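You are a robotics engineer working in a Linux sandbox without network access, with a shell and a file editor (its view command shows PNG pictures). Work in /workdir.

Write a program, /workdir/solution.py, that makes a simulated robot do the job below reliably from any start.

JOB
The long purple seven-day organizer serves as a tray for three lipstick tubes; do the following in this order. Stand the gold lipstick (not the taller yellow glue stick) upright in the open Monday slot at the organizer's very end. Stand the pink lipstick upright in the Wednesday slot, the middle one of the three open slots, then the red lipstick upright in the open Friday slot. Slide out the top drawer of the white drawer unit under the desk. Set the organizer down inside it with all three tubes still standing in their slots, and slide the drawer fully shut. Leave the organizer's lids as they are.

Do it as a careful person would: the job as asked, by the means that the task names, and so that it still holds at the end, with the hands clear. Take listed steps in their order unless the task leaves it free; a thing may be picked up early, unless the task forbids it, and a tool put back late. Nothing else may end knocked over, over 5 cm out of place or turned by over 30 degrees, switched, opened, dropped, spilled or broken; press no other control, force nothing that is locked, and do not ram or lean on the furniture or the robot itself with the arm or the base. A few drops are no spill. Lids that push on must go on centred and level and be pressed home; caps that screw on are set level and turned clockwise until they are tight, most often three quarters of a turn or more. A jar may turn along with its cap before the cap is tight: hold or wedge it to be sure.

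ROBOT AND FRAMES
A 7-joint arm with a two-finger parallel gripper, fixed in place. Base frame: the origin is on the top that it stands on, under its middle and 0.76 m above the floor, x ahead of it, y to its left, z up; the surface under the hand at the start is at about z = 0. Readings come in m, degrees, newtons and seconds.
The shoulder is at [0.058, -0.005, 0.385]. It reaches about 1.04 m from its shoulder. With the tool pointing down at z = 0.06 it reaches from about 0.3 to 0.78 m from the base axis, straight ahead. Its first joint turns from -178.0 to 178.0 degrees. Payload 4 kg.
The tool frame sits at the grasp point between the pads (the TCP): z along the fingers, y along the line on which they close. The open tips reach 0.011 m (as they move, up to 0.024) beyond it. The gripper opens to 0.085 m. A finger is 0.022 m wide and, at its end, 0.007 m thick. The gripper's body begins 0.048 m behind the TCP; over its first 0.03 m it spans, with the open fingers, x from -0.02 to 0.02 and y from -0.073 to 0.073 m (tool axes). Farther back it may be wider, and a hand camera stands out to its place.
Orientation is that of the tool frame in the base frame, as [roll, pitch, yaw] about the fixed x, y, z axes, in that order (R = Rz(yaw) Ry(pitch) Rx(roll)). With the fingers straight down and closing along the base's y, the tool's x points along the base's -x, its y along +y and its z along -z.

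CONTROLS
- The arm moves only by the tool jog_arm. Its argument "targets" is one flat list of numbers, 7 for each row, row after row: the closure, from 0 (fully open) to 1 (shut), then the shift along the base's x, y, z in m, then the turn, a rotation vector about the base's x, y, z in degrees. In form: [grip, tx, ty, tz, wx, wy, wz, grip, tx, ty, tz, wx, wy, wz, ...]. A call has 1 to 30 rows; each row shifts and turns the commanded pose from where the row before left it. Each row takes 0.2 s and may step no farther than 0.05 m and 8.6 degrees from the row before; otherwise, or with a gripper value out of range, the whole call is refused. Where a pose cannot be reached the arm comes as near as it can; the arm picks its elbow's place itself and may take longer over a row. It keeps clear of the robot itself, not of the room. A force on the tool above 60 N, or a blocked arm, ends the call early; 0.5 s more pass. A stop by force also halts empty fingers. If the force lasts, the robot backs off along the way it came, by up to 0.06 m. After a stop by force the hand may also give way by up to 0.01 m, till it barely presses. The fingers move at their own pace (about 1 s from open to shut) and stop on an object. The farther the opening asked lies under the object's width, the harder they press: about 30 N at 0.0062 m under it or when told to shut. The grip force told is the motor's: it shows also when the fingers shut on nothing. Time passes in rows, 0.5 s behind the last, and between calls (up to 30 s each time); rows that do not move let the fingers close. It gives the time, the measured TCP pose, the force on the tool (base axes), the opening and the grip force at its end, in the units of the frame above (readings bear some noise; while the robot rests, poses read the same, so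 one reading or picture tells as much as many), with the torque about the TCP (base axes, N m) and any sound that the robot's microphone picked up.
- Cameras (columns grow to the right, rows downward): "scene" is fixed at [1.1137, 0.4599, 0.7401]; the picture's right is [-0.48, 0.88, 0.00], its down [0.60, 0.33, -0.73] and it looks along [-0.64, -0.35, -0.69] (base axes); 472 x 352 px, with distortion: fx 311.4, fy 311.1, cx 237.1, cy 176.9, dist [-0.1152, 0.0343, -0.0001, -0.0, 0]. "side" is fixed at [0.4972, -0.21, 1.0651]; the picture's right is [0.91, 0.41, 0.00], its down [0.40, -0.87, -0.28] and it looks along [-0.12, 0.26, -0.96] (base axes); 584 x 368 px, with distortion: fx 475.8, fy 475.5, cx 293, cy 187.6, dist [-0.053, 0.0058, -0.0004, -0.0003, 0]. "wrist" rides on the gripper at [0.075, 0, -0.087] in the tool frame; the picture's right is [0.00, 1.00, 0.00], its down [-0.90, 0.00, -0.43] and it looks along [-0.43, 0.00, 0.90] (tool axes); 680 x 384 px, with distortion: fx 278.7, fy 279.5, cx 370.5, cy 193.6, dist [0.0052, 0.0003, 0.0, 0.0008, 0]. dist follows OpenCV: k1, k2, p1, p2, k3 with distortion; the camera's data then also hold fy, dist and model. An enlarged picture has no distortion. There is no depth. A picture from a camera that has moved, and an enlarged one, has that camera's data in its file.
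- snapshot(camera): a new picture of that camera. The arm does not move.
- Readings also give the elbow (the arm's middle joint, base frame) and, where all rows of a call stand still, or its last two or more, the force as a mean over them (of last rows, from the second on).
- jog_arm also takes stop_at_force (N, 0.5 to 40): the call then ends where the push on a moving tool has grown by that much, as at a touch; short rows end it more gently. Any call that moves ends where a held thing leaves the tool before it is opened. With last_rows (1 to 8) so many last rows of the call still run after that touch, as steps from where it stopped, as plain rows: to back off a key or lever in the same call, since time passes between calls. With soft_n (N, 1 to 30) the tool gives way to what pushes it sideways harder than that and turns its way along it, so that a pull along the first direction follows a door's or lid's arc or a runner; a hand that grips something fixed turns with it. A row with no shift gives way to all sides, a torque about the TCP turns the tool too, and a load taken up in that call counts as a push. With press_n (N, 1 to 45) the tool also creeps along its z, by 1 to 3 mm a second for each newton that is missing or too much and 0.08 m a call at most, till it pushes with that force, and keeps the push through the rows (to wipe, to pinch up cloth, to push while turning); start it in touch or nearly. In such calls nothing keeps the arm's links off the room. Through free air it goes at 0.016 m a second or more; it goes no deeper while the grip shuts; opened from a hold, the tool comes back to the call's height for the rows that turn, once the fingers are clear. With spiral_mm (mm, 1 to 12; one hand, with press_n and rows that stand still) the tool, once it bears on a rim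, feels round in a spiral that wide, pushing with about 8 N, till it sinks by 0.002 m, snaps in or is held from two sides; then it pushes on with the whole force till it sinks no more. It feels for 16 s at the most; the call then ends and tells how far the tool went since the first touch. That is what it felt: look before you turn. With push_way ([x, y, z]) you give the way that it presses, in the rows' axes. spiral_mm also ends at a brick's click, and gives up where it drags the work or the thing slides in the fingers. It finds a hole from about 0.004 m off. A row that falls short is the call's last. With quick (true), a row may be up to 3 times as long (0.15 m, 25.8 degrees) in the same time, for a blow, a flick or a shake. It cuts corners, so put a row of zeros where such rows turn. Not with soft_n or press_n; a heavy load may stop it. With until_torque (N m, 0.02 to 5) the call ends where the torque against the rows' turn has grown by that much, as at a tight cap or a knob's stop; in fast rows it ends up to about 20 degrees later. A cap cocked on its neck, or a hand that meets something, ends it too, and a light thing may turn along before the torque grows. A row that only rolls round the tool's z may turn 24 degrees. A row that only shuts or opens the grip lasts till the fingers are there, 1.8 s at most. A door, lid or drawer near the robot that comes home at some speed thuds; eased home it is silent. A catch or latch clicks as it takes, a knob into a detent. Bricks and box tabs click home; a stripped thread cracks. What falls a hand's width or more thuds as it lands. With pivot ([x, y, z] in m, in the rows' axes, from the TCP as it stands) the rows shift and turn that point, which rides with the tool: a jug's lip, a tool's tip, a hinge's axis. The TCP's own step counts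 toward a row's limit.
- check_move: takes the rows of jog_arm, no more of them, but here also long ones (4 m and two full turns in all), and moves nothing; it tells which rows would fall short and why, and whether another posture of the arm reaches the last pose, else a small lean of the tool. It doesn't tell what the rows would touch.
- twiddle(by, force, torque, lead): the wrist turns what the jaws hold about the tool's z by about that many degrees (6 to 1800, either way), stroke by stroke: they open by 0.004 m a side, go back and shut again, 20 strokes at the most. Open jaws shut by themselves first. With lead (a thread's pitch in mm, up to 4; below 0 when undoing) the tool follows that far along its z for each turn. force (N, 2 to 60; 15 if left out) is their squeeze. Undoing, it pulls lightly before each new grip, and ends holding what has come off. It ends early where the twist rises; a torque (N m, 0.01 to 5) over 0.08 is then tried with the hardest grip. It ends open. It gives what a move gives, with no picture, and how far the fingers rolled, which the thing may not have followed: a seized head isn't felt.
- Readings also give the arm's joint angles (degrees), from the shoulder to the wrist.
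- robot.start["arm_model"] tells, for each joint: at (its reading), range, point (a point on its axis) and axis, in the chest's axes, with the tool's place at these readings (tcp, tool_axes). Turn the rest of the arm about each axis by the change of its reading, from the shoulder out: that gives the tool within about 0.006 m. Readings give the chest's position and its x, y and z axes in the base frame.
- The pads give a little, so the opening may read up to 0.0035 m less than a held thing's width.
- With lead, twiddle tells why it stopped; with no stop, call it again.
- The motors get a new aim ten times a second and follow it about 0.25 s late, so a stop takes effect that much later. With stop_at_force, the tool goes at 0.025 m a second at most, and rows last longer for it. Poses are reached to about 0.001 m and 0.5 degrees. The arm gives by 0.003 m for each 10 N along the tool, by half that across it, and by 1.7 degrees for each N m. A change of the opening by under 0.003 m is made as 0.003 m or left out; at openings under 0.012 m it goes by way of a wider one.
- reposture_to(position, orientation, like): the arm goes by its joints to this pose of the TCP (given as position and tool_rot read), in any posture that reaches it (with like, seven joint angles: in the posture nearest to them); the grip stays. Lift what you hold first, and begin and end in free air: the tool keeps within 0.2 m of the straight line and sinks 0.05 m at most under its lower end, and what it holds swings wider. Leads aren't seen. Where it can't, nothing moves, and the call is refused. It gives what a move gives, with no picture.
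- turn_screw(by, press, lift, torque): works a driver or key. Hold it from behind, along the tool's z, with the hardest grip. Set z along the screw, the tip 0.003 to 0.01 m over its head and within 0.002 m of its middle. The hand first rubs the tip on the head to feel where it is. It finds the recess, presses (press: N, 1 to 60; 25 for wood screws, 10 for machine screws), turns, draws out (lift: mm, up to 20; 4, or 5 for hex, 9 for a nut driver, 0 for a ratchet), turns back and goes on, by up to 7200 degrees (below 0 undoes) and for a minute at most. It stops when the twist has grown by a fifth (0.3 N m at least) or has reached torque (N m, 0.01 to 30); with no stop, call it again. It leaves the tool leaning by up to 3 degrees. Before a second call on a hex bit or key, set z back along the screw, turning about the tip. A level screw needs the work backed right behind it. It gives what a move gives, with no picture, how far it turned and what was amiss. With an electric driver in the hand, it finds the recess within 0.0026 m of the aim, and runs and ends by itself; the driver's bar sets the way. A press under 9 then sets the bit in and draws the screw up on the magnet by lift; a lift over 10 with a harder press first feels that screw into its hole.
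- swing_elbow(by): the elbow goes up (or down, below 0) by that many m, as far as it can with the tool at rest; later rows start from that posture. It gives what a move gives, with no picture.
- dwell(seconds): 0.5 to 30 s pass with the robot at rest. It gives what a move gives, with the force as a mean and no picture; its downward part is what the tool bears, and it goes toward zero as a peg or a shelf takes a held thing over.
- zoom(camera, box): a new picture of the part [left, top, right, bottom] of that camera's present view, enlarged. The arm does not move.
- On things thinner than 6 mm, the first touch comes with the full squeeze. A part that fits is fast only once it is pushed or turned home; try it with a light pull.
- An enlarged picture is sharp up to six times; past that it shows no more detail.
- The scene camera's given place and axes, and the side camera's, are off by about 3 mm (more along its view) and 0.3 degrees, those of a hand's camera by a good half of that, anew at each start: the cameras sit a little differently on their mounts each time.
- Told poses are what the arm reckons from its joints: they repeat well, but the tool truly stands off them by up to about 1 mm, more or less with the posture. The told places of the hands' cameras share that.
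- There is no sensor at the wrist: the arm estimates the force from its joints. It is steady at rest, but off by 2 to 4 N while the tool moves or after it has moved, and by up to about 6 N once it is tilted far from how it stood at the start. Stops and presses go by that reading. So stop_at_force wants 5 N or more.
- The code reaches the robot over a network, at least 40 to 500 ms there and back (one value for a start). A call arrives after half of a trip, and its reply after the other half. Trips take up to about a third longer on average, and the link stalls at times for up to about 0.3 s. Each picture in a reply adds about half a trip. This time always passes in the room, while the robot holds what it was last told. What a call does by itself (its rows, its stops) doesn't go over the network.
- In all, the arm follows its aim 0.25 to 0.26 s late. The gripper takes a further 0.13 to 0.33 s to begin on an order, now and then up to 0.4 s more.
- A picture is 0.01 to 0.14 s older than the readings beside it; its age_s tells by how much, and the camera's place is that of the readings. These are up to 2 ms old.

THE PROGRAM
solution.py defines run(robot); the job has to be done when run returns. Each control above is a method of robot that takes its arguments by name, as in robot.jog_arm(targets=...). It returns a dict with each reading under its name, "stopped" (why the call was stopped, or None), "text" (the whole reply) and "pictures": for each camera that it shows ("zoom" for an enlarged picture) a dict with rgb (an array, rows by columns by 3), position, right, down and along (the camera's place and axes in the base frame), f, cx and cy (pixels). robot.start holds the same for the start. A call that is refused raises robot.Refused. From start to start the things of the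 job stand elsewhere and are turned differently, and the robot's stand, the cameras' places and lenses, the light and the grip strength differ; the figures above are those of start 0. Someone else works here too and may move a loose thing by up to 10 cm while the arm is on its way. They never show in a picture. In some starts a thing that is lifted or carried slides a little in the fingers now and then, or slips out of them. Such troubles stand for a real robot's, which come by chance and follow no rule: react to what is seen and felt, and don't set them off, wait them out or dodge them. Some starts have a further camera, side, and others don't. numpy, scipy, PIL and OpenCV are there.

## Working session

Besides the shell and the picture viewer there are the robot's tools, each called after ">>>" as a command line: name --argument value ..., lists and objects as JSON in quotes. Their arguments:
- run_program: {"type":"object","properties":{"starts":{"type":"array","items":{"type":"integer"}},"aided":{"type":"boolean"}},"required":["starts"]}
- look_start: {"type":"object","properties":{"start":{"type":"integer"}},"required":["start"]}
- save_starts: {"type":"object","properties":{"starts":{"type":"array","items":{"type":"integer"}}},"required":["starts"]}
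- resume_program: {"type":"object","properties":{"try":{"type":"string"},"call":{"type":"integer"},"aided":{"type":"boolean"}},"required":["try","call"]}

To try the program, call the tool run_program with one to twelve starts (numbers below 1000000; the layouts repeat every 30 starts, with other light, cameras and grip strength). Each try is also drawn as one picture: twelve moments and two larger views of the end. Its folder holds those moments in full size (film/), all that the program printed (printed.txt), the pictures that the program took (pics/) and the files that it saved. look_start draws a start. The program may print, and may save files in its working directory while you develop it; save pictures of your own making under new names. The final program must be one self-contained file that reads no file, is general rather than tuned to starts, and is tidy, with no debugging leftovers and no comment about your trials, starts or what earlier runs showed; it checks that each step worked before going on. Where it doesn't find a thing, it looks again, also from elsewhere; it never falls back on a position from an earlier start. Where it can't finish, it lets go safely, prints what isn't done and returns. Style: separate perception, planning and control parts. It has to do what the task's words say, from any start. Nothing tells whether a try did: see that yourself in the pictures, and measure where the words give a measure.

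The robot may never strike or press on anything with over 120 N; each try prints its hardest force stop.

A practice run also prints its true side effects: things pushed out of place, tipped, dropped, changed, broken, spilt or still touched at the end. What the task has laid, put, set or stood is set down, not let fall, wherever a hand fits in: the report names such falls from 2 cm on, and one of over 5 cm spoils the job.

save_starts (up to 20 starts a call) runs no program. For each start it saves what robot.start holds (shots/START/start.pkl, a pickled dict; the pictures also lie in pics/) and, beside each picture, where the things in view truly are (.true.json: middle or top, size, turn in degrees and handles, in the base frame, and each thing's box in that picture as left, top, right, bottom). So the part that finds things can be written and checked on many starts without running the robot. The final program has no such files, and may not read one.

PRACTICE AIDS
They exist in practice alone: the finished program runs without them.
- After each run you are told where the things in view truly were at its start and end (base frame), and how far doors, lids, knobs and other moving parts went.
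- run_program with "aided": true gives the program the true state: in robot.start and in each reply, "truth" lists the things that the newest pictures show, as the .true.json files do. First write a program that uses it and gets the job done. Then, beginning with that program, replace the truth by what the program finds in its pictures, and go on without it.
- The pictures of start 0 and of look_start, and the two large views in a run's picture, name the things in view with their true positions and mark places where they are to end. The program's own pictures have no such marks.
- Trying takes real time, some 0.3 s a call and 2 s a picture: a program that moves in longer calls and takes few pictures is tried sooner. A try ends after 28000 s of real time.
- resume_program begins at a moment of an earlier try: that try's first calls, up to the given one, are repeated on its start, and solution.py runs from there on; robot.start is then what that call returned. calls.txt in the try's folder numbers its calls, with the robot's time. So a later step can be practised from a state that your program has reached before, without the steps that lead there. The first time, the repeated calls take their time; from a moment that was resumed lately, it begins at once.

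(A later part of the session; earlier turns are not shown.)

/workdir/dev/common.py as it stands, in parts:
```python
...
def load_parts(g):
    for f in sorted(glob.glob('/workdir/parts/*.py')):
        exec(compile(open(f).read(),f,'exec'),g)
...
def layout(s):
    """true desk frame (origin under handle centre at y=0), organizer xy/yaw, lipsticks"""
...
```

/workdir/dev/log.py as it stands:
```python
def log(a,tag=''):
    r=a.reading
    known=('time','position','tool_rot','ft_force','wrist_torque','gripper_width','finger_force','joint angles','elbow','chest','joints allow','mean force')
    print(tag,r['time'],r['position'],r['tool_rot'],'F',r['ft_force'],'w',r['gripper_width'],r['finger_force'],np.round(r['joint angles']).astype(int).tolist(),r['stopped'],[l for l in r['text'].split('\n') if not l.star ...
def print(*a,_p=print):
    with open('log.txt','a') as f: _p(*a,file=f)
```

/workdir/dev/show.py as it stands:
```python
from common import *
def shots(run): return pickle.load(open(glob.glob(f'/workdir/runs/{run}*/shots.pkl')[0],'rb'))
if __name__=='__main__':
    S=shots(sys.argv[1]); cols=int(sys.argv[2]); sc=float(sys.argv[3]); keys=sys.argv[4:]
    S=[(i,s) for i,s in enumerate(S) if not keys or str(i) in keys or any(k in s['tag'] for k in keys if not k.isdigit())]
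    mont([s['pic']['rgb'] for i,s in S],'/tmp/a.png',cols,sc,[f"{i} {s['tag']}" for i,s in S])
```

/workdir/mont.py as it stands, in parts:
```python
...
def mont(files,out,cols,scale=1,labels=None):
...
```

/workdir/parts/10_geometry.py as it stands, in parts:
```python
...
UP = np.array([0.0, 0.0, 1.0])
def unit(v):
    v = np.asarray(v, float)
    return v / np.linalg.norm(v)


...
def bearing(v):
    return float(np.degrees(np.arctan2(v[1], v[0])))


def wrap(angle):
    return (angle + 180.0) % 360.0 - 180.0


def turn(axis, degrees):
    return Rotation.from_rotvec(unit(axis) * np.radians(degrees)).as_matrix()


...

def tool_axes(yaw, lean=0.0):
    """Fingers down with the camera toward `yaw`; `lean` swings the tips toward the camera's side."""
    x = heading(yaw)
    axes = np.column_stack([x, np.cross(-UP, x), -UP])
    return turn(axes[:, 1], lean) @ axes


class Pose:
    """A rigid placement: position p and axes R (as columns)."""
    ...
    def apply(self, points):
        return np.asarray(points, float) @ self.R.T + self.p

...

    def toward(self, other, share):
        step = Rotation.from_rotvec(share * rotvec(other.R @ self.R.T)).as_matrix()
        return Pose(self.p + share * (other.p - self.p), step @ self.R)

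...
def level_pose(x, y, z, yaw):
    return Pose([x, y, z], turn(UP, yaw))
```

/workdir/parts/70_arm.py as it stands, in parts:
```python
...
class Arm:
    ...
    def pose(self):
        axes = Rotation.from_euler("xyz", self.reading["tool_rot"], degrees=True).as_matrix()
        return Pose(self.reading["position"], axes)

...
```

```bash
cd /workdir; mkdir -p old; mv parts/50_kinematics.py old/; cp parts/70_arm.py old/70_arm.py; mv parts/70_arm.py old/70_arm_dev.py
cat > parts/05_const.py <<'E'
# ------------------------------------------------------------------ the things (metres, degrees)

MAX_OPENING = 0.085
FLOOR_Z = -0.76

TUBE_LENGTH, TUBE_RADIUS = 0.075, 0.011
FOOT_LENGTH, FOOT_RADIUS = 0.029, 0.0105

# Organizer frame: origin under its middle, x from Monday to Sunday, y toward the hinges.
PITCH, TRAY_HALF_WIDTH, TRAY_HEIGHT, SLOT_FLOOR = 0.031, 0.02, 0.02, 0.004
HINGE_Z, LID_LENGTH, LID_WIDTH, LID_OPEN = 0.021, 0.046, 0.0293, 125.0
SLOTS = {"gold": -3, "pink": -1, "red": 1}

# Handle frame: origin in the middle of the bar, x along it, y the way the drawer slides out.
HANDLE_SPAN, HANDLE_RADIUS, HANDLE_STANDOFF = 0.108, 0.0054, 0.03

# Soft bands of log(red / green) and log(blue / green): zero, full, full, zero.
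COLOURS = {
    "purple": ((0.22, 0.32, 0.75, 0.9), (0.12, 0.28, 1.0, 1.2)),
    "pink": ((0.18, 0.26, 0.56, 0.68), (-0.27, -0.15, 0.18, 0.3)),
    "red": ((0.5, 0.68, 9.0, 10.0), (-0.62, -0.46, 0.35, 0.5)),
    "gold": ((0.0, 0.08, 0.48, 0.58), (-1.25, -1.05, -0.64, -0.48)),
    "brass": ((0.05, 0.12, 0.55, 0.7), (-2.5, -2.0, -0.58, -0.38)),
    "wood": ((0.08, 0.14, 0.4, 0.48), (-0.62, -0.52, -0.26, -0.18)),
    "white": ((-0.12, -0.06, 0.15, 0.21), (-0.32, -0.24, 0.08, 0.15)),
}
E
python3 - <<'P'
s=open('parts/10_geometry.py').read()
s=s.replace('''    def toward(self''','''    def nudged(self, change):
        """Shifted and turned in its own axes by (x, y, z, and a rotation vector in degrees)."""
        return self @ Pose(change[:3], Rotation.from_rotvec(np.radians(change[3:])).as_matrix())

    def toward(self''')
open('parts/10_geometry.py','w').write(s)
P
cat > parts/15_shapes.py <<'E'
# ------------------------------------------------------------------ shapes, as lists of convex pieces

def box(xs, ys, zs):
    return np.array(list(itertools.product(xs, ys, zs)), float)


def rod(start, end, radius, sides=24):
    axes = axes_along(np.subtract(end, start))
    angles = np.linspace(0, 2 * np.pi, sides, endpoint=False)
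    ring = radius * (np.outer(np.cos(angles), axes[:, 0]) + np.outer(np.sin(angles), axes[:, 1]))
    return np.vstack([ring + start, ring + end])


def placed(shape, pose):
    return [pose.apply(piece) for piece in shape]


def lid_piece(day, angle):
    """The lid of a day (-3 is Monday), swung open by `angle`."""
    hinge = Pose([day * PITCH, TRAY_HALF_WIDTH, HINGE_Z], turn([-1, 0, 0], angle))
    return hinge.apply(box((-LID_WIDTH / 2, LID_WIDTH / 2), (-LID_LENGTH, 0), (-0.0008, 0.0018)))


def handle_shape():
    bend = [(HANDLE_SPAN / 2 - 0.009 * (1 - np.sin(a)), -0.009 * (1 - np.cos(a)), 0)
            for a in np.linspace(0, np.pi / 2, 3)]
    right = np.array(bend + [(HANDLE_SPAN / 2, -HANDLE_STANDOFF, 0)])
    spine = np.vstack([right[::-1] * [-1, 1, 1], right])
    return [rod(a, b, HANDLE_RADIUS, 12) for a, b in zip(spine, spine[1:])]


def tip_reach(opening):
    """How far the finger tips stand beyond the TCP."""
    return np.sqrt(0.057 ** 2 - (opening / 2 - 0.005) ** 2) - 0.032


def finger_boxes(opening):
    """Both fingers with their linkage, as (x, y, z) ranges in the tool frame."""
    half, tip = opening / 2, tip_reach(opening)
    right = [((-0.011, 0.011), (half, half + 0.008), (tip - 0.018, tip)),
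             ((-0.011, 0.011), (half, half + 0.014), (tip - 0.036, tip - 0.018)),
             ((-0.014, 0.014), (half, half + 0.026), (tip - 0.046, tip - 0.036)),
             ((-0.02, 0.02), (min(half, 0.02), half + 0.034), (-0.05, tip - 0.046)),
             ((-0.02, 0.02), (0.012, max(half + 0.034, 0.06)), (-0.078, -0.048))]
    return right + [(x, (-y[1], -y[0]), z) for x, y, z in right]


HAND_BOXES = [((-0.02, 0.02), (-0.04, 0.04), (-0.078, -0.062)),
              ((-0.038, 0.038), (-0.062, 0.062), (-0.1, -0.078)),
              ((-0.046, 0.046), (-0.046, 0.046), (-0.35, -0.1)),
              ((0.0, 0.097), (-0.018, 0.018), (-0.12, -0.074)),
              ((0.0, 0.085), (-0.048, 0.048), (-0.2, -0.135))]
TUBE = [rod((0, 0, 0), (0, 0, FOOT_LENGTH), FOOT_RADIUS),
        rod((0, 0, FOOT_LENGTH), (0, 0, TUBE_LENGTH), TUBE_RADIUS)]
TRAY_BODY = box((-3.5 * PITCH, 3.5 * PITCH), (-TRAY_HALF_WIDTH, TRAY_HALF_WIDTH), (0, TRAY_HEIGHT))
TRAY = [TRAY_BODY] + [lid_piece(day, LID_OPEN * (day in SLOTS.values())) for day in range(-3, 4)]
HANDLE = handle_shape()
E
python3 - <<'P'
s=open('/workdir/parts/10_geometry.py').read()
s=s.replace('''def tool_axes(''','''def axes_along(z):
    """Right-handed axes with the given z and a level y."""
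    z = unit(z)
    y = unit(np.cross(UP, z)) if abs(z[2]) < 0.99999 else np.array([0.0, 1.0, 0.0])
    return np.column_stack([np.cross(y, z), y, z])


def tool_axes(''')
open('/workdir/parts/10_geometry.py','w').write(s)
P
cat > parts/20_camera.py <<'E'
# ------------------------------------------------------------------ perception: pictures

class View:
    """One picture with its camera's place and lens; `hand` is the tool's pose and opening."""

    def __init__(self, picture, hand=None):
        self.rgb = np.asarray(picture["rgb"], np.float32)
        self.height, self.width = self.rgb.shape[:2]
        axes = np.column_stack([picture["right"], picture["down"], picture["along"]])
        self.pose = Pose(picture["position"], Rotation.from_matrix(axes).as_matrix())
        self.focal = np.array([picture["f"], picture.get("fy", picture["f"])], float)
        self.centre = np.array([picture["cx"], picture["cy"]], float) - PIXEL_SHIFT
        self.dist = np.array(picture.get("dist", np.zeros(5)), float)
        self.maps = {}
        self.fingers = np.zeros((self.height, self.width), bool)
        if hand:
            self.fingers = self.silhouette([hand[0].apply(box(*ranges)) for ranges in finger_boxes(hand[1])])

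    def _distort(self, xy):
        k1, k2, p1, p2, k3 = self.dist
        x, y = xy[..., 0], xy[..., 1]
        r2 = np.minimum(x * x + y * y, 2.5)
        gain = 1 + r2 * (k1 + r2 * (k2 + r2 * k3))
        return np.stack([x * gain + 2 * p1 * x * y + p2 * (r2 + 2 * x * x),
                         y * gain + 2 * p2 * x * y + p1 * (r2 + 2 * y * y)], -1)

    def project(self, points):
        """Pixels (column, row) of points in the base frame; those behind the camera land far outside."""
        local = self.pose.local(points)
        xy = np.clip(local[..., :2] / np.maximum(local[..., 2:], 0.002), -12, 12)
        return self._distort(xy) * self.focal + self.centre

    def rays(self, pixels):
        seen = (np.asarray(pixels, float) - self.centre) / self.focal
        xy = seen.copy()
        for _ in range(8):
            xy += seen - self._distort(xy)
        return np.concatenate([xy, np.ones_like(xy[..., :1])], -1) @ self.pose.R.T

    def on_level(self, pixels, z):
        """Where the pixels' rays meet the level z."""
        rays = self.rays(pixels)
        return self.pose.p + rays * (z - self.pose.p[2]) / np.minimum(rays[..., 2:], -1e-3)

    def pixel_size(self, point):
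        return max(self.pose.local(point)[2], 0.01) / self.focal[0]

    def colour(self, name):
        """How well each pixel matches a named colour, from 0 to 1."""
        if name not in self.maps:
            logs = np.log(cv2.GaussianBlur(self.rgb, (0, 0), 0.7) + 8)
            bands = [np.interp(logs[..., channel] - logs[..., 1], band, (0, 1, 1, 0))
                     for channel, band in zip((0, 2), COLOURS[name])]
            self.maps[name] = (bands[0] * bands[1]).astype(np.float32)
        return self.maps[name]

    def silhouette(self, pieces, margin=0):
        mask = np.zeros((self.height, self.width), np.uint8)
        for piece in pieces:
            hull = cv2.convexHull(self.project(piece).astype(np.float32))
            cv2.fillConvexPoly(mask, np.round(hull * 8).astype(np.int32), 1, shift=3)
        return grown(mask, margin)


def grown(mask, pixels):
    """A mask widened, or narrowed for a negative count, by so many pixels."""
    size = 2 * abs(int(round(pixels))) + 1
    change = cv2.dilate if pixels > 0 else cv2.erode
    return change(mask.astype(np.uint8), cv2.getStructuringElement(cv2.MORPH_ELLIPSE, (size, size))) > 0


def sample(image, pixels, outside=0.0):
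    """Values of a per-pixel map at fractional pixels."""
    return ndimage.map_coordinates(image.astype(np.float32, copy=False), [pixels[..., 1], pixels[..., 0]],
                                   order=1, cval=outside)
E
echo "PIXEL_SHIFT = 0.0" >> parts/05_const.py
cat > parts/25_fit.py <<'E'
# ------------------------------------------------------------------ perception: fitting shapes to pictures

def outline(view, shape, pose, spacing=3.0):
    """Points on the shape's outline (in its own frame), and the outward normals in the picture."""
    hulls = []
    for piece in shape:
        pixels = view.project(pose.apply(piece))
        order = cv2.convexHull(pixels.astype(np.float32), returnPoints=False).ravel()
        edges = np.roll(pixels[order], -1, 0) - pixels[order]
        lengths = np.linalg.norm(edges, axis=1) + 1e-9
        hulls.append((piece[order], pixels[order], edges[:, ::-1] * [1, -1] / lengths[:, None], lengths))
    points, normals, owners = [], [], []
    for owner, (corners, _, outward, lengths) in enumerate(hulls):
        ends = np.r_[0, np.cumsum(np.minimum(lengths, 1000))]
        steps = np.interp(np.arange(spacing / 2, ends[-1], spacing), ends, np.arange(len(ends)))
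        edge, share = steps.astype(int), (steps % 1)[:, None]
        points.append((1 - share) * corners[edge] + share * np.roll(corners, -1, 0)[edge])
        normals.append(outward[edge])
        owners.append(np.full(len(edge), owner))
    points, normals, owners = np.vstack(points), np.vstack(normals), np.concatenate(owners)
    pixels = view.project(pose.apply(points))
    keep = np.ones(len(points), bool)
    for beyond in (0.7, 3.0):
        for owner, (_, corners, outward, _) in enumerate(hulls):
            depth = (pixels + beyond * normals) @ outward.T - np.sum(corners * outward, 1)
            keep &= (depth.max(1) > 0) | (owners == owner)
    return points[keep], normals[keep]


def find_edges(view, colour, pixels, normals, reach, hidden):
    """Search along the normals for the colour's border: its offsets in pixels, and their weights."""
    step, side = 0.5, 4
    offsets = np.arange(-reach - side * step, reach + side * step + 0.1, step)
    lines = pixels[:, None] + offsets[:, None] * normals[:, None]
    sums = np.cumsum(sample(view.colour(colour), lines), 1)
    blind = np.cumsum(sample(hidden, lines, outside=1.0), 1)
    drop = (2 * sums[:, side:-side] - sums[:, :-2 * side] - sums[:, 2 * side:]) / side
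    drop[blind[:, 2 * side:] - blind[:, :-2 * side] > 0.01] = 0
    best = np.argmax(drop * np.exp(-0.5 * (offsets[side:-side] / reach) ** 2), 1)
    rows = np.arange(len(pixels))
    window = lines[rows[:, None], best[:, None] + np.arange(2 * side + 1)]
    profile = np.stack([sample(view.rgb[..., channel], window) for channel in range(3)], -1)
    profile -= profile[:, -1:]
    inside = np.sum(profile * profile[:, :1], -1) / (np.sum(profile[:, :1] ** 2, -1) + 1.0)
    found = offsets[best] + step * (np.clip(inside, 0, 1).sum(1) - 0.5)
    return found, np.where(drop[rows, best] > 0.3, drop[rows, best], 0.0)


def fit(views, shape, pose, colour, freedom, reach=0.008, hidden=None):
    """Move a shape until its outline follows the colour's border in all views.

    `freedom` is how far it may be off along and about each of its own axes (0 fixes that one),
    `reach` how far from the outline the border is looked for at first.
    """
    free = np.flatnonzero(freedom)
    scale = np.eye(6)[free] * np.array(freedom, float)
    hidden = hidden or [view.fingers for view in views]
    change = np.zeros(len(free))

    for share in (1.0, 0.6, 0.3, 0.15, 0.1):
        guess, matches = pose.nudged(change @ scale), []
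        for view, blind in zip(views, hidden):
            points, normals = outline(view, shape, guess)
            if len(points):
                pixels = view.project(guess.apply(points))
                span = float(np.clip(share * reach / view.pixel_size(guess.p), 2.0, 40.0))
                offsets, weights = find_edges(view, colour, pixels, normals, span, blind)
                good = weights > 0
                weights = weights[good] * np.sqrt(min(1.0, 60 / (good.sum() + 1)))
                targets = np.sum(pixels * normals, 1) + offsets
                matches.append((view, points[good], normals[good], targets[good], weights, 0.25 * span))

        def residuals(values):
            moved, parts = pose.nudged(values @ scale), [values]
            for view, points, normals, targets, weights, softness in matches:
                miss = np.sum(view.project(moved.apply(points)) * normals, 1) - targets
                parts.append(weights * np.sign(miss) * softness * np.sqrt(np.log1p((miss / softness) ** 2)) / 0.5)
            return np.concatenate(parts)

        change = least_squares(residuals, change, max_nfev=12, xtol=1e-3).x
    return pose.nudged(change @ scale)


def agreement(view, shape, pose, colour, hidden=None):
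    """The share of the shape that is in sight, and how much better it matches the colour than its surround."""
    pieces = placed(shape, pose)
    hidden = view.fingers if hidden is None else hidden
    pixels = view.project(np.vstack(pieces + [piece.mean(0) for piece in pieces]))
    mask = view.silhouette(pieces)
    inner = grown(mask, -1)
    ring = grown(mask, np.clip(0.004 / view.pixel_size(pose.p), 3, 12)) & ~grown(mask, 1) & ~hidden
    if (inner & ~hidden).sum() < 8 or not ring.any():
        return 0.0, 0.0
    in_frame = sample(np.ones_like(mask), pixels).mean()
    match = view.colour(colour)
    return in_frame * (inner & ~hidden).sum() / inner.sum(), match[inner & ~hidden].mean() - match[ring].mean()
E
cat > dev/viz.py <<'P'
from show import *
load_parts(globals())
def mkview(sh):
    p=sh['pic']; hand=(Pose(sh['p'],sh['R']),sh['width']) if np.linalg.norm(p['position']-sh['p'])<0.15 else None
    return View(p,hand)
def draw(v,items,scale=2,crop=None,fingers=False):
    im=cv2.resize(v.rgb.astype(np.uint8),None,fx=scale,fy=scale,interpolation=cv2.INTER_CUBIC)
    if fingers:
        cs,_=cv2.findContours(cv2.resize(v.fingers.astype(np.uint8),None,fx=scale,fy=scale,interpolation=cv2.INTER_NEAREST),cv2.RETR_LIST,cv2.CHAIN_APPROX_NONE); cv2.drawContours(im,cs,-1,(0,255,255),1)
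    for shape,pose,col in items:
        P,N=outline(v,shape,pose,2.0)
        for u in (v.project(pose.apply(P))+0.5)*scale-0.5:
            if 0<=u[0]<im.shape[1]-1 and 0<=u[1]<im.shape[0]-1: im[int(round(u[1])),int(round(u[0]))]=col
    if crop is not None:
        c=(v.project(crop[0])*scale).astype(int); w,h=crop[1:]
        x=int(np.clip(c[0]-w//2,0,max(0,im.shape[1]-w))); y=int(np.clip(c[1]-h//2,0,max(0,im.shape[0]-h))); im=im[y:y+h,x:x+w]
    return np.ascontiguousarray(im)
def true_org(sh):
    for t in sh['truth']:
        if t['name']=='pill organizer': return level_pose(*t['centre'][:2],t['centre'][2]-0.01,t['yaw'])
def true_tubes(sh): return [np.array(t['centre'])-[0,0,0.033] for t in sh['truth'] if t['name']=='lipstick']
RUNS=[os.path.basename(r) for r in sorted(glob.glob('/workdir/runs/00[78]_*'))]
def shots(run): return pickle.load(open(f'/workdir/runs/{run}/shots.pkl','rb'))
P
cd dev; cat > t1.py <<'P'
from viz import *
import time
S=shots('008_start0'); Y=layout(0); ims=[]
for i in (6,15):
    v=mkview(S[i]); O=true_org(S[i]); t=time.time()
    F=fit([v],TRAY,O,'purple',(0.01,0.01,0.005,0,0,5)); print(time.time()-t,O.local(F.p),F.yaw,agreement(v,TRAY,F,'purple'))
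    ims.append(draw(v,[(TRAY,F,(0,255,0))],3,(O.p,950,560),True))
v=mkview(S[3]); T=Pose(Y['tubes']['gold']); F=fit([v],TUBE,T,'gold',(0.01,0.01,0,0,0,0)); print(F.p-T.p,agreement(v,TUBE,F,'gold'))
ims.append(draw(v,[(TUBE,F,(0,0,255))],3,(T.p+[0,0,.06],950,560),True))
v=mkview(S[13]); T=Pose(S[13]['p']-[0,0,0.055]); F=fit([v],TUBE,T,'pink',(0.01,0.01,0.01,2,5,0)); print(F.p-T.p,F.tilt,agreement(v,TUBE,F,'pink'))
ims.append(draw(v,[(TUBE,F,(0,0,255))],3,(T.p+[0,0,.06],950,560),True))
for i in (27,28):
    v=mkview(S[i]); T=Pose(Y['handle']); F=fit([v],HANDLE,T,'brass',(0.01,0.01,0.01,0,0,2)); print(F.p-T.p,F.yaw,agreement(v,HANDLE,F,'brass'))
    ims.append(draw(v,[(HANDLE,F,(0,0,255))],3,(T.p,950,560),True))
mont(ims,'/tmp/a.png',2,1)
P
python3 t1.py
```

```text
0.05440998077392578 [-0.0005  0.0011 -0.0021] 24.042264250733066 (np.float64(1.0), np.float32(0.90739363))
0.046271562576293945 [-0.0008  0.0011 -0.0018] 24.054274484365546 (np.float64(0.9812939196991192), np.float32(0.7861065))
[-0.0006  0.0029  0.    ] (np.float64(1.0), np.float32(0.9164487))
[-0.0003 -0.0006 -0.0049] 1.0308937969512557 (np.float64(0.927643189475373), np.float32(0.98639596))
[ 0.0061 -0.0029 -0.0118] -0.3433821044118824 (np.float64(1.0), np.float32(0.7301359))
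[-0.0066  0.0109  0.0091] -0.2964804829508023 (np.float64(0.9932126696832579), np.float32(0.8305934))
```

View /tmp/a.png

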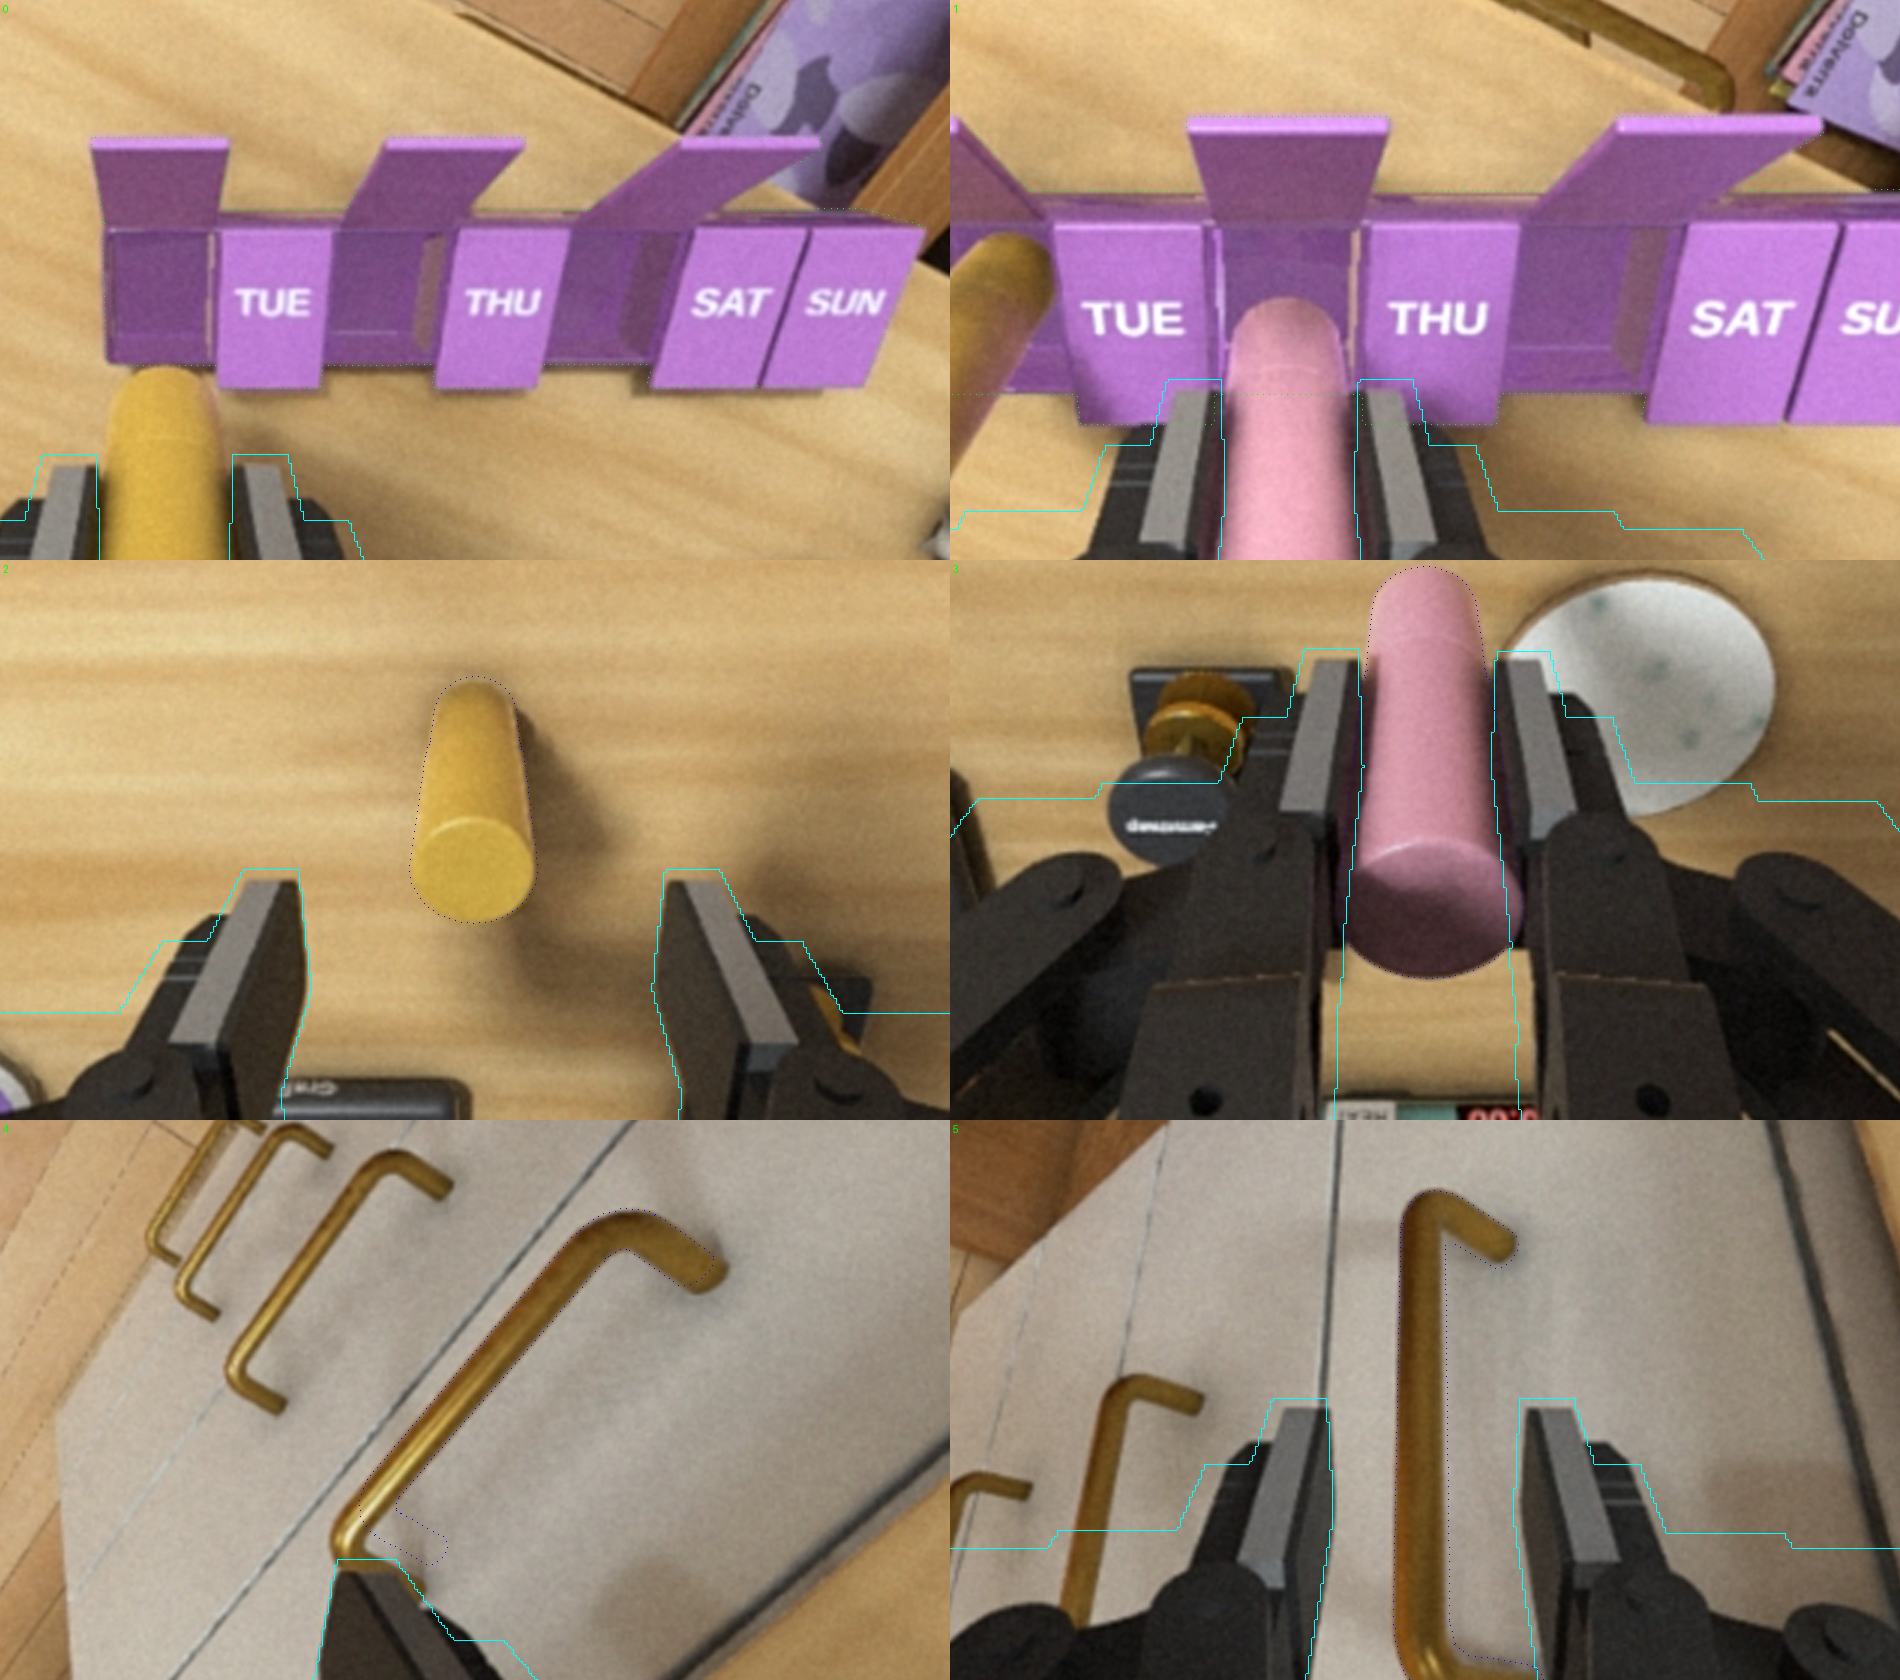

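```bash
cd /workdir/dev; cat > t2.py <<'P'
from viz import *
from scipy.optimize import minimize
def hshape(span,rad,stand,bend):
    b=[(span/2-bend*(1-np.sin(a)),-bend*(1-np.cos(a)),0) for a in np.linspace(0,np.pi/2,4)]
    right=np.array(b+[(span/2,-stand,0)]); sp=np.vstack([right[::-1]*[-1,1,1],right])
    return [rod(a,b,rad,12) for a,b in zip(sp,sp[1:])]
def cost(views,shape,pose,col):
    c=[]
    for v in views:
        P,N=outline(v,shape,pose); o,w=find_edges(v,col,v.project(pose.apply(P)),N,3,v.fingers)
        c+=list(np.minimum(np.abs(o[w>0]),2.5)**2)
    return np.mean(c)
D=[]
for run in ('008_start0','008_start2','008_start8','008_start17','008_start22','008_start24'):
    S=shots(run); Y=layout(int(run.split('start')[1]))
    D.append(([mkview(S[i]) for i in (26,27,28)],Pose(Y['handle'],turn(UP,bearing(Y['along'])))))
x=np.array([0.116,0.005,0.032,0.009])
for it in range(3):
    poses=[fit(V,hshape(*x),T,'brass',(0.01,0.01,0.01,0,0,2)) for V,T in D]
    f=lambda x: np.mean([cost(V,hshape(*x),F,'brass') for (V,T),F in zip(D,poses)])
    for k,st in enumerate((0.001,0.0002,0.001,0.001)):
        c=[f(x+np.eye(4)[k]*st*j) for j in range(-3,4)]; x=x+np.eye(4)[k]*st*(np.argmin(c)-3)
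    print(x,f(x)); print(np.array([np.r_[T.local(F.p),wrap(F.yaw-T.yaw)] for (V,T),F in zip(D,poses)]))
P
python3 t2.py
```

```text
[0.117 0.005 0.034 0.01 ] 0.7417641565481227
[[-0.0026  0.0086  0.0057 -0.0391]
 [ 0.0001  0.0045  0.0018 -0.1401]
 [-0.003   0.0068  0.0016  0.5152]
 [-0.0017  0.0047 -0.0012  0.0408]
 [-0.0029  0.0088  0.0057 -0.2036]
 [-0.0014  0.0099  0.0047  0.2221]]
[0.118 0.005 0.033 0.01 ] 0.7312946246592879
[[-0.0022  0.0085  0.0056 -0.0262]
 [ 0.0001  0.0043  0.0016 -0.1358]
 [-0.0028  0.0066  0.0014  0.5596]
 [-0.0012  0.0049 -0.001  -0.0613]
 [-0.0025  0.009   0.0059 -0.2271]
 [-0.0008  0.0099  0.0047  0.2161]]
[0.119 0.005 0.033 0.011] 0.6145083693857816
[[-0.0022  0.0084  0.0055 -0.0211]
 [-0.0001  0.0042  0.0016 -0.1346]
 [-0.0024  0.0062  0.0008  0.4882]
 [-0.0008  0.0049 -0.001  -0.0456]
 [-0.0018  0.0092  0.0061 -0.2805]
 [-0.0004  0.0099  0.0048  0.124 ]]
```

```bash
cd /workdir/dev; cat > t3.py <<'P'
from viz import *
import viz
# camera-frame residuals of organizer / tube fits, per pixel shift
for shift in (0.0,0.5):
    viz.PIXEL_SHIFT=shift
    A=[];B=[];C=[]
    for run in RUNS:
        s=int(run.split('start')[1])
        if s in (20,6): continue
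        S=shots(run); Y=layout(s); a=[];b=[];c=[]
        for sh in S[:26]:
            tag=sh['tag']; n=tag.split()[0]; tool=Pose(sh['p'],sh['R'])
            if tag.endswith(('above','near')):
                v=mkview(sh); O=true_org(sh); F=fit([v],TRAY,O,'purple',(0.01,0.01,0.005,0,0,5)); a.append(tool.R.T@(F.p-O.p))
                t=min(true_tubes(sh),key=lambda t:np.linalg.norm(t-tool.p)); F=fit([v],TUBE,Pose(t,turn(UP,tool.yaw)),n,(0.01,0.01,0.01,1,1,0)); c.append(tool.R.T@(F.p-t))
            if tag.endswith(('hover','high','around')):
                v=mkview(sh); t=Y['tubes'][n]; F=fit([v],TUBE,Pose(t),n,(0.01,0.01,0.0,0,0,0)); b.append(tool.R.T@(F.p-t))
        print(run,'org',(np.mean(a,0)*1e3).round(1),(np.std(a,0)*1e3).round(1),'held',(np.mean(c,0)*1e3).round(1),(np.std(c,0)*1e3).round(1),'stand',(np.mean(b,0)*1e3).round(1),(np.std(b,0)*1e3).round(1))
        A.append(np.mean(a,0));B.append(np.mean(b,0));C.append(np.mean(c,0))
    print(shift,np.mean(A,0)*1e3,np.mean(C,0)*1e3,np.mean(B,0)*1e3)
P
python3 t3.py
```

```text
007_start1 org [-0.7  0.4  3.9] [0.2 0.1 0.3] held [-2.5 -0.1  6.5] [0.6 0.3 0.8] stand [ 1.9  0.4 -0. ] [2.6 0.4 0. ]
007_start21 org [-2.9 -1.1  0.6] [0.5 0.6 0.5] held [-4.2 -1.   2.9] [1.1 0.5 0.9] stand [-0.8 -0.5 -0. ] [0.3 0.3 0. ]
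007_start4 org [-0.8 -2.6 -0.5] [0.2 0.2 0.4] held [-2.1 -2.2  1.6] [0.4 0.5 0.6] stand [-0.3 -2.   0. ] [0.3 0.2 0. ]
008_start0 org [ 1.2 -0.8  2. ] [0.1 0.3 0.3] held [-0.5 -0.9  4. ] [0.6 0.5 0.9] stand [ 3.  -0.6 -0. ] [0.5 0.5 0. ]
008_start15 org [ 0.3 -0.5  3.2] [0.3 0.4 0.4] held [-1.2  0.   5.4] [0.6 0.9 1. ] stand [ 3.9  0.5 -0. ] [0.8 0.5 0. ]
008_start17 org [ 0.8 -0.4  0.4] [0.1 0.1 0.3] held [-1.  -1.1  2.8] [0.5 0.4 0.9] stand [ 1.7 -1.4  0. ] [0.2 0.2 0. ]
008_start2 org [-1.9  1.9  2. ] [0.2 0.1 0.3] held [-3.9  1.4  4.3] [1.  0.2 0.9] stand [ 0.2  1.6 -0. ] [0.6 0.4 0. ]
008_start22 org [ 0.4 -0.2  0.4] [0.2 0.2 0.2] held [-5.4 -0.3  5.6] [6.3 0.9 4.9] stand [ 2.2  0.8 -0. ] [0.3 0.3 0. ]
008_start24 org [ 0.5 -1.3  2.5] [0.3 0.3 0.4] held [-0.7 -0.7  4.6] [1.  0.4 1. ] stand [ 2.8 -0.1 -0. ] [1.6 0.3 0. ]
008_start3 org [ 1.   0.4 -2.2] [0.3 0.1 0.4] held [-1.1  0.1  1. ] [0.8 0.3 0.7] stand [-0.3  0.4 -0. ] [0.4 0.1 0. ]
008_start8 org [-1.  -1.3  0.9] [0.4 0.2 0.2] held [-6.3 -1.4  6. ] [5.3 1.  4. ] stand [ 2.2 -0.7 -0. ] [0.5 0.4 0. ]
0.0 [-0.2899 -0.4845  1.1909] [-2.6362 -0.5719  4.0602] [ 1.5097 -0.1408 -0.0015]
007_start1 org [-1.   0.7  3.6] [0.2 0.  0.2] held [-2.9  0.1  6.6] [0.6 0.3 0.8] stand [ 1.6  0.7 -0. ] [2.5 0.4 0. ]
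007_start21 org [-3.3 -0.7  0.7] [0.5 0.7 0.5] held [-4.5 -0.8  3. ] [0.9 0.4 0.7] stand [-1.1 -0.3 -0. ] [0.3 0.3 0. ]
007_start4 org [-1.2 -2.2 -0.7] [0.2 0.2 0.4] held [-2.5 -2.   1.7] [0.5 0.5 0.7] stand [-0.6 -1.7  0. ] [0.3 0.2 0. ]
008_start0 org [ 1.  -0.4  1.7] [0.1 0.3 0.3] held [-0.9 -0.7  4. ] [0.6 0.5 0.9] stand [ 2.7 -0.4 -0. ] [0.6 0.4 0. ]
008_start15 org [ 0.  -0.1  3.1] [0.3 0.4 0.4] held [-1.5  0.3  5.4] [0.6 0.9 0.9] stand [ 3.6  0.8 -0. ] [0.8 0.4 0. ]
008_start17 org [ 0.6 -0.1  0. ] [0.2 0.1 0.3] held [-1.4 -0.8  2.9] [0.5 0.4 1. ] stand [ 1.4 -1.1  0. ] [0.2 0.2 0. ]
008_start2 org [-2.1  2.2  1.8] [0.2 0.1 0.3] held [-4.2  1.7  4.2] [0.9 0.2 0.9] stand [-0.1  1.9 -0. ] [0.7 0.4 0. ]
008_start22 org [0.2 0.1 0.1] [0.2 0.2 0.2] held [-5.3  0.1  5.3] [5.9 0.9 4.6] stand [ 1.9  1.  -0. ] [0.3 0.2 0. ]
008_start24 org [ 0.2 -0.9  2.3] [0.3 0.3 0.4] held [-1.  -0.4  4.5] [1.1 0.4 1.1] stand [ 2.5  0.2 -0. ] [1.7 0.3 0. ]
008_start3 org [ 0.7  0.7 -2.5] [0.3 0.1 0.3] held [-1.4  0.3  1.1] [0.8 0.3 0.7] stand [-0.6  0.7 -0. ] [0.3 0.2 0. ]
008_start8 org [-1.2 -1.   0.6] [0.4 0.2 0.2] held [-7.  -1.2  6.3] [5.7 1.  4.3] stand [ 1.9 -0.4 -0. ] [0.6 0.3 0. ]
0.5 [-0.5577 -0.1699  0.9712] [-2.9548 -0.2923  4.0963] [ 1.1992  0.1234 -0.0015]
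```

```bash
cd /workdir/dev; sed -i 's/^PIXEL_SHIFT = 0.0/PIXEL_SHIFT = 0.5/' ../parts/05_const.py; cat > t4.py <<'P'
from viz import *
COLOURS['grey']=((-0.2,-0.1,0.2,0.3),(-0.3,-0.2,0.15,0.3))
def pads(w,t,th=0.007,hw=0.011): return [box((-hw,hw),(s*w/2,s*(w/2+th)),(t-0.0375,t)) for s in (1,-1)]
ims=[];R=[]
for run in RUNS:
    s=int(run.split('start')[1])
    if s in (20,6): continue
    S=shots(run); a=[]; f={}
    for sh in S[:26]:
        tool=Pose(sh['p'],sh['R'])
        if sh['tag'].endswith(('above','near')):
            v=mkview(sh); O=true_org(sh); F=fit([v],TRAY,O,'purple',(0.01,0.01,0.005,0,0,5)); a.append(tool.R.T@(F.p-O.p))
    for key in ('over','front1','front2','red hover','gold hover','pink placed'):
        sh=[x for x in S if x['tag']==key][0]; tool=Pose(sh['p'],sh['R']); v=View(sh['pic']); w=sh['width']
        F=fit([v],pads(w,tip_reach(w)),tool,'grey',(0.004,0.004,0.004,0,0,0),reach=0.005); f[key]=tool.local(F.p)
        if s in (0,8) and key in ('over','red hover','front2'): ims.append(draw(v,[(pads(w,tip_reach(w)),F,(0,255,0))],2,(tool.p,950,400)))
    print(run,(np.mean(a,0)*1e3).round(1),*[((x-np.mean(a,0))*1e3).round(1) for x in f.values()])
    R.append([x-np.mean(a,0) for x in f.values()])
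print(np.median(R,0)*1e3,np.std(R,0)*1e3)
mont(ims,'/tmp/a.png',2,1)
P
python3 t4.py
```

```text
007_start1 [-1.   0.7  3.6] [ 2.6 -1.4 -7.2] [ 3.7 -0.9 -1. ] [ 0.2 -0.7 -4.3] [  6.   -0.4 -14.8] [  3.5  -2.6 -10. ] [  9.4  -0.7 -19. ]
007_start21 [-3.3 -0.7  0.7] [ 3.8 -0.5 -2.8] [ 1.6  1.1 -1.9] [ 1.4  0.1 -0.7] [ 8.3  0.5 -6.6] [  4.2  -2.  -10.1] [ 0.5  0.4 -4.3]
007_start4 [-1.2 -2.2 -0.7] [ 3.5 -0.4 -2.2] [ 1.8 -0.  -0.9] [ 0.8  0.5 -0.6] [ 6.5  0.7 -5.5] [  7.3   0.5 -15.2] [ 0.4  0.3 -3.7]
008_start0 [ 1.  -0.4  1.7] [ 0.4  0.6 -1.9] [ 3.   0.8 -2.3] [-1.1  0.2 -1.1] [ 6.1  0.7 -6.6] [  2.7  -1.3 -11. ] [-0.8  0.6 -5.2]
008_start15 [ 0.  -0.1  3.1] [-0.2  0.7 -3.1] [ 4.1  0.5 -1.8] [ 1.1  0.5 -1.1] [ 2.5  0.5 -2.8] [ 0.3 -0.1 -4.3] [ 2.4  0.4 -7.3]
008_start17 [ 0.6 -0.1  0. ] [ 2.1 -1.8 -1.5] [ 1.9 -1.5 -1.6] [-1.3 -0.8  1.2] [ 6.5 -0.9 -5.7] [ 2.8 -3.2 -9.4] [  9.   -0.9 -19.1]
008_start2 [-2.1  2.2  1.8] [ 2.6 -1.7 -1.7] [ 3.4 -0.4 -1.5] [-0.1 -1.6 -0.3] [  5.5  -0.8 -15.8] [  3.1  -2.6 -10.3] [ 10.4  -0.6 -20.1]
008_start22 [0.2 0.1 0.1] [ 0.4  0.7 -0.3] [ 0.3  1.5 -0.5] [ 0.6  0.6 -1. ] [ 1.8  1.3 -2. ] [  4.1  -0.8 -10.3] [ 7.5 -0.6 -6.2]
008_start24 [ 0.2 -0.9  2.3] [ 4.3  1.3 -2.9] [ 2.8  0.5 -2.6] [-0.3  0.7 -0.8] [  7.2   1.3 -15.6] [  3.7  -1.2 -10. ] [ 9.   0.7 -8.3]
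008_start3 [ 0.7  0.7 -2.5] [ 2.  -1.9 -1.2] [ 2.9 -1.3 -1. ] [-0.8 -1.6  1.1] [ 5.5 -1.  -6.3] [ 2.4 -2.9 -8.7] [ 8.3 -0.9 -8.4]
008_start8 [-1.2 -1.   0.6] [ 1.4  1.1 -0.7] [ 3.3  0.1 -1.9] [ 0.2  0.8 -0.2] [  7.4   1.1 -14.7] [  3.6  -1.  -10. ] [ 6.6  0.4 -9.2]
[[  2.0716  -0.3665  -1.8545]
 [  2.9091   0.059   -1.58  ]
 [  0.1967   0.1666  -0.7298]
 [  6.0997   0.5032  -6.5527]
 [  3.5151  -1.2781 -10.0316]
 [  7.4814   0.3242  -8.3365]] [[1.3946 1.1907 1.767 ]
 [1.0444 0.9218 0.6079]
 [0.8442 0.8519 1.3813]
 [1.8645 0.8416 5.0879]
 [1.5779 1.1269 2.3831]
 [4.004  0.6301 5.9545]]
```

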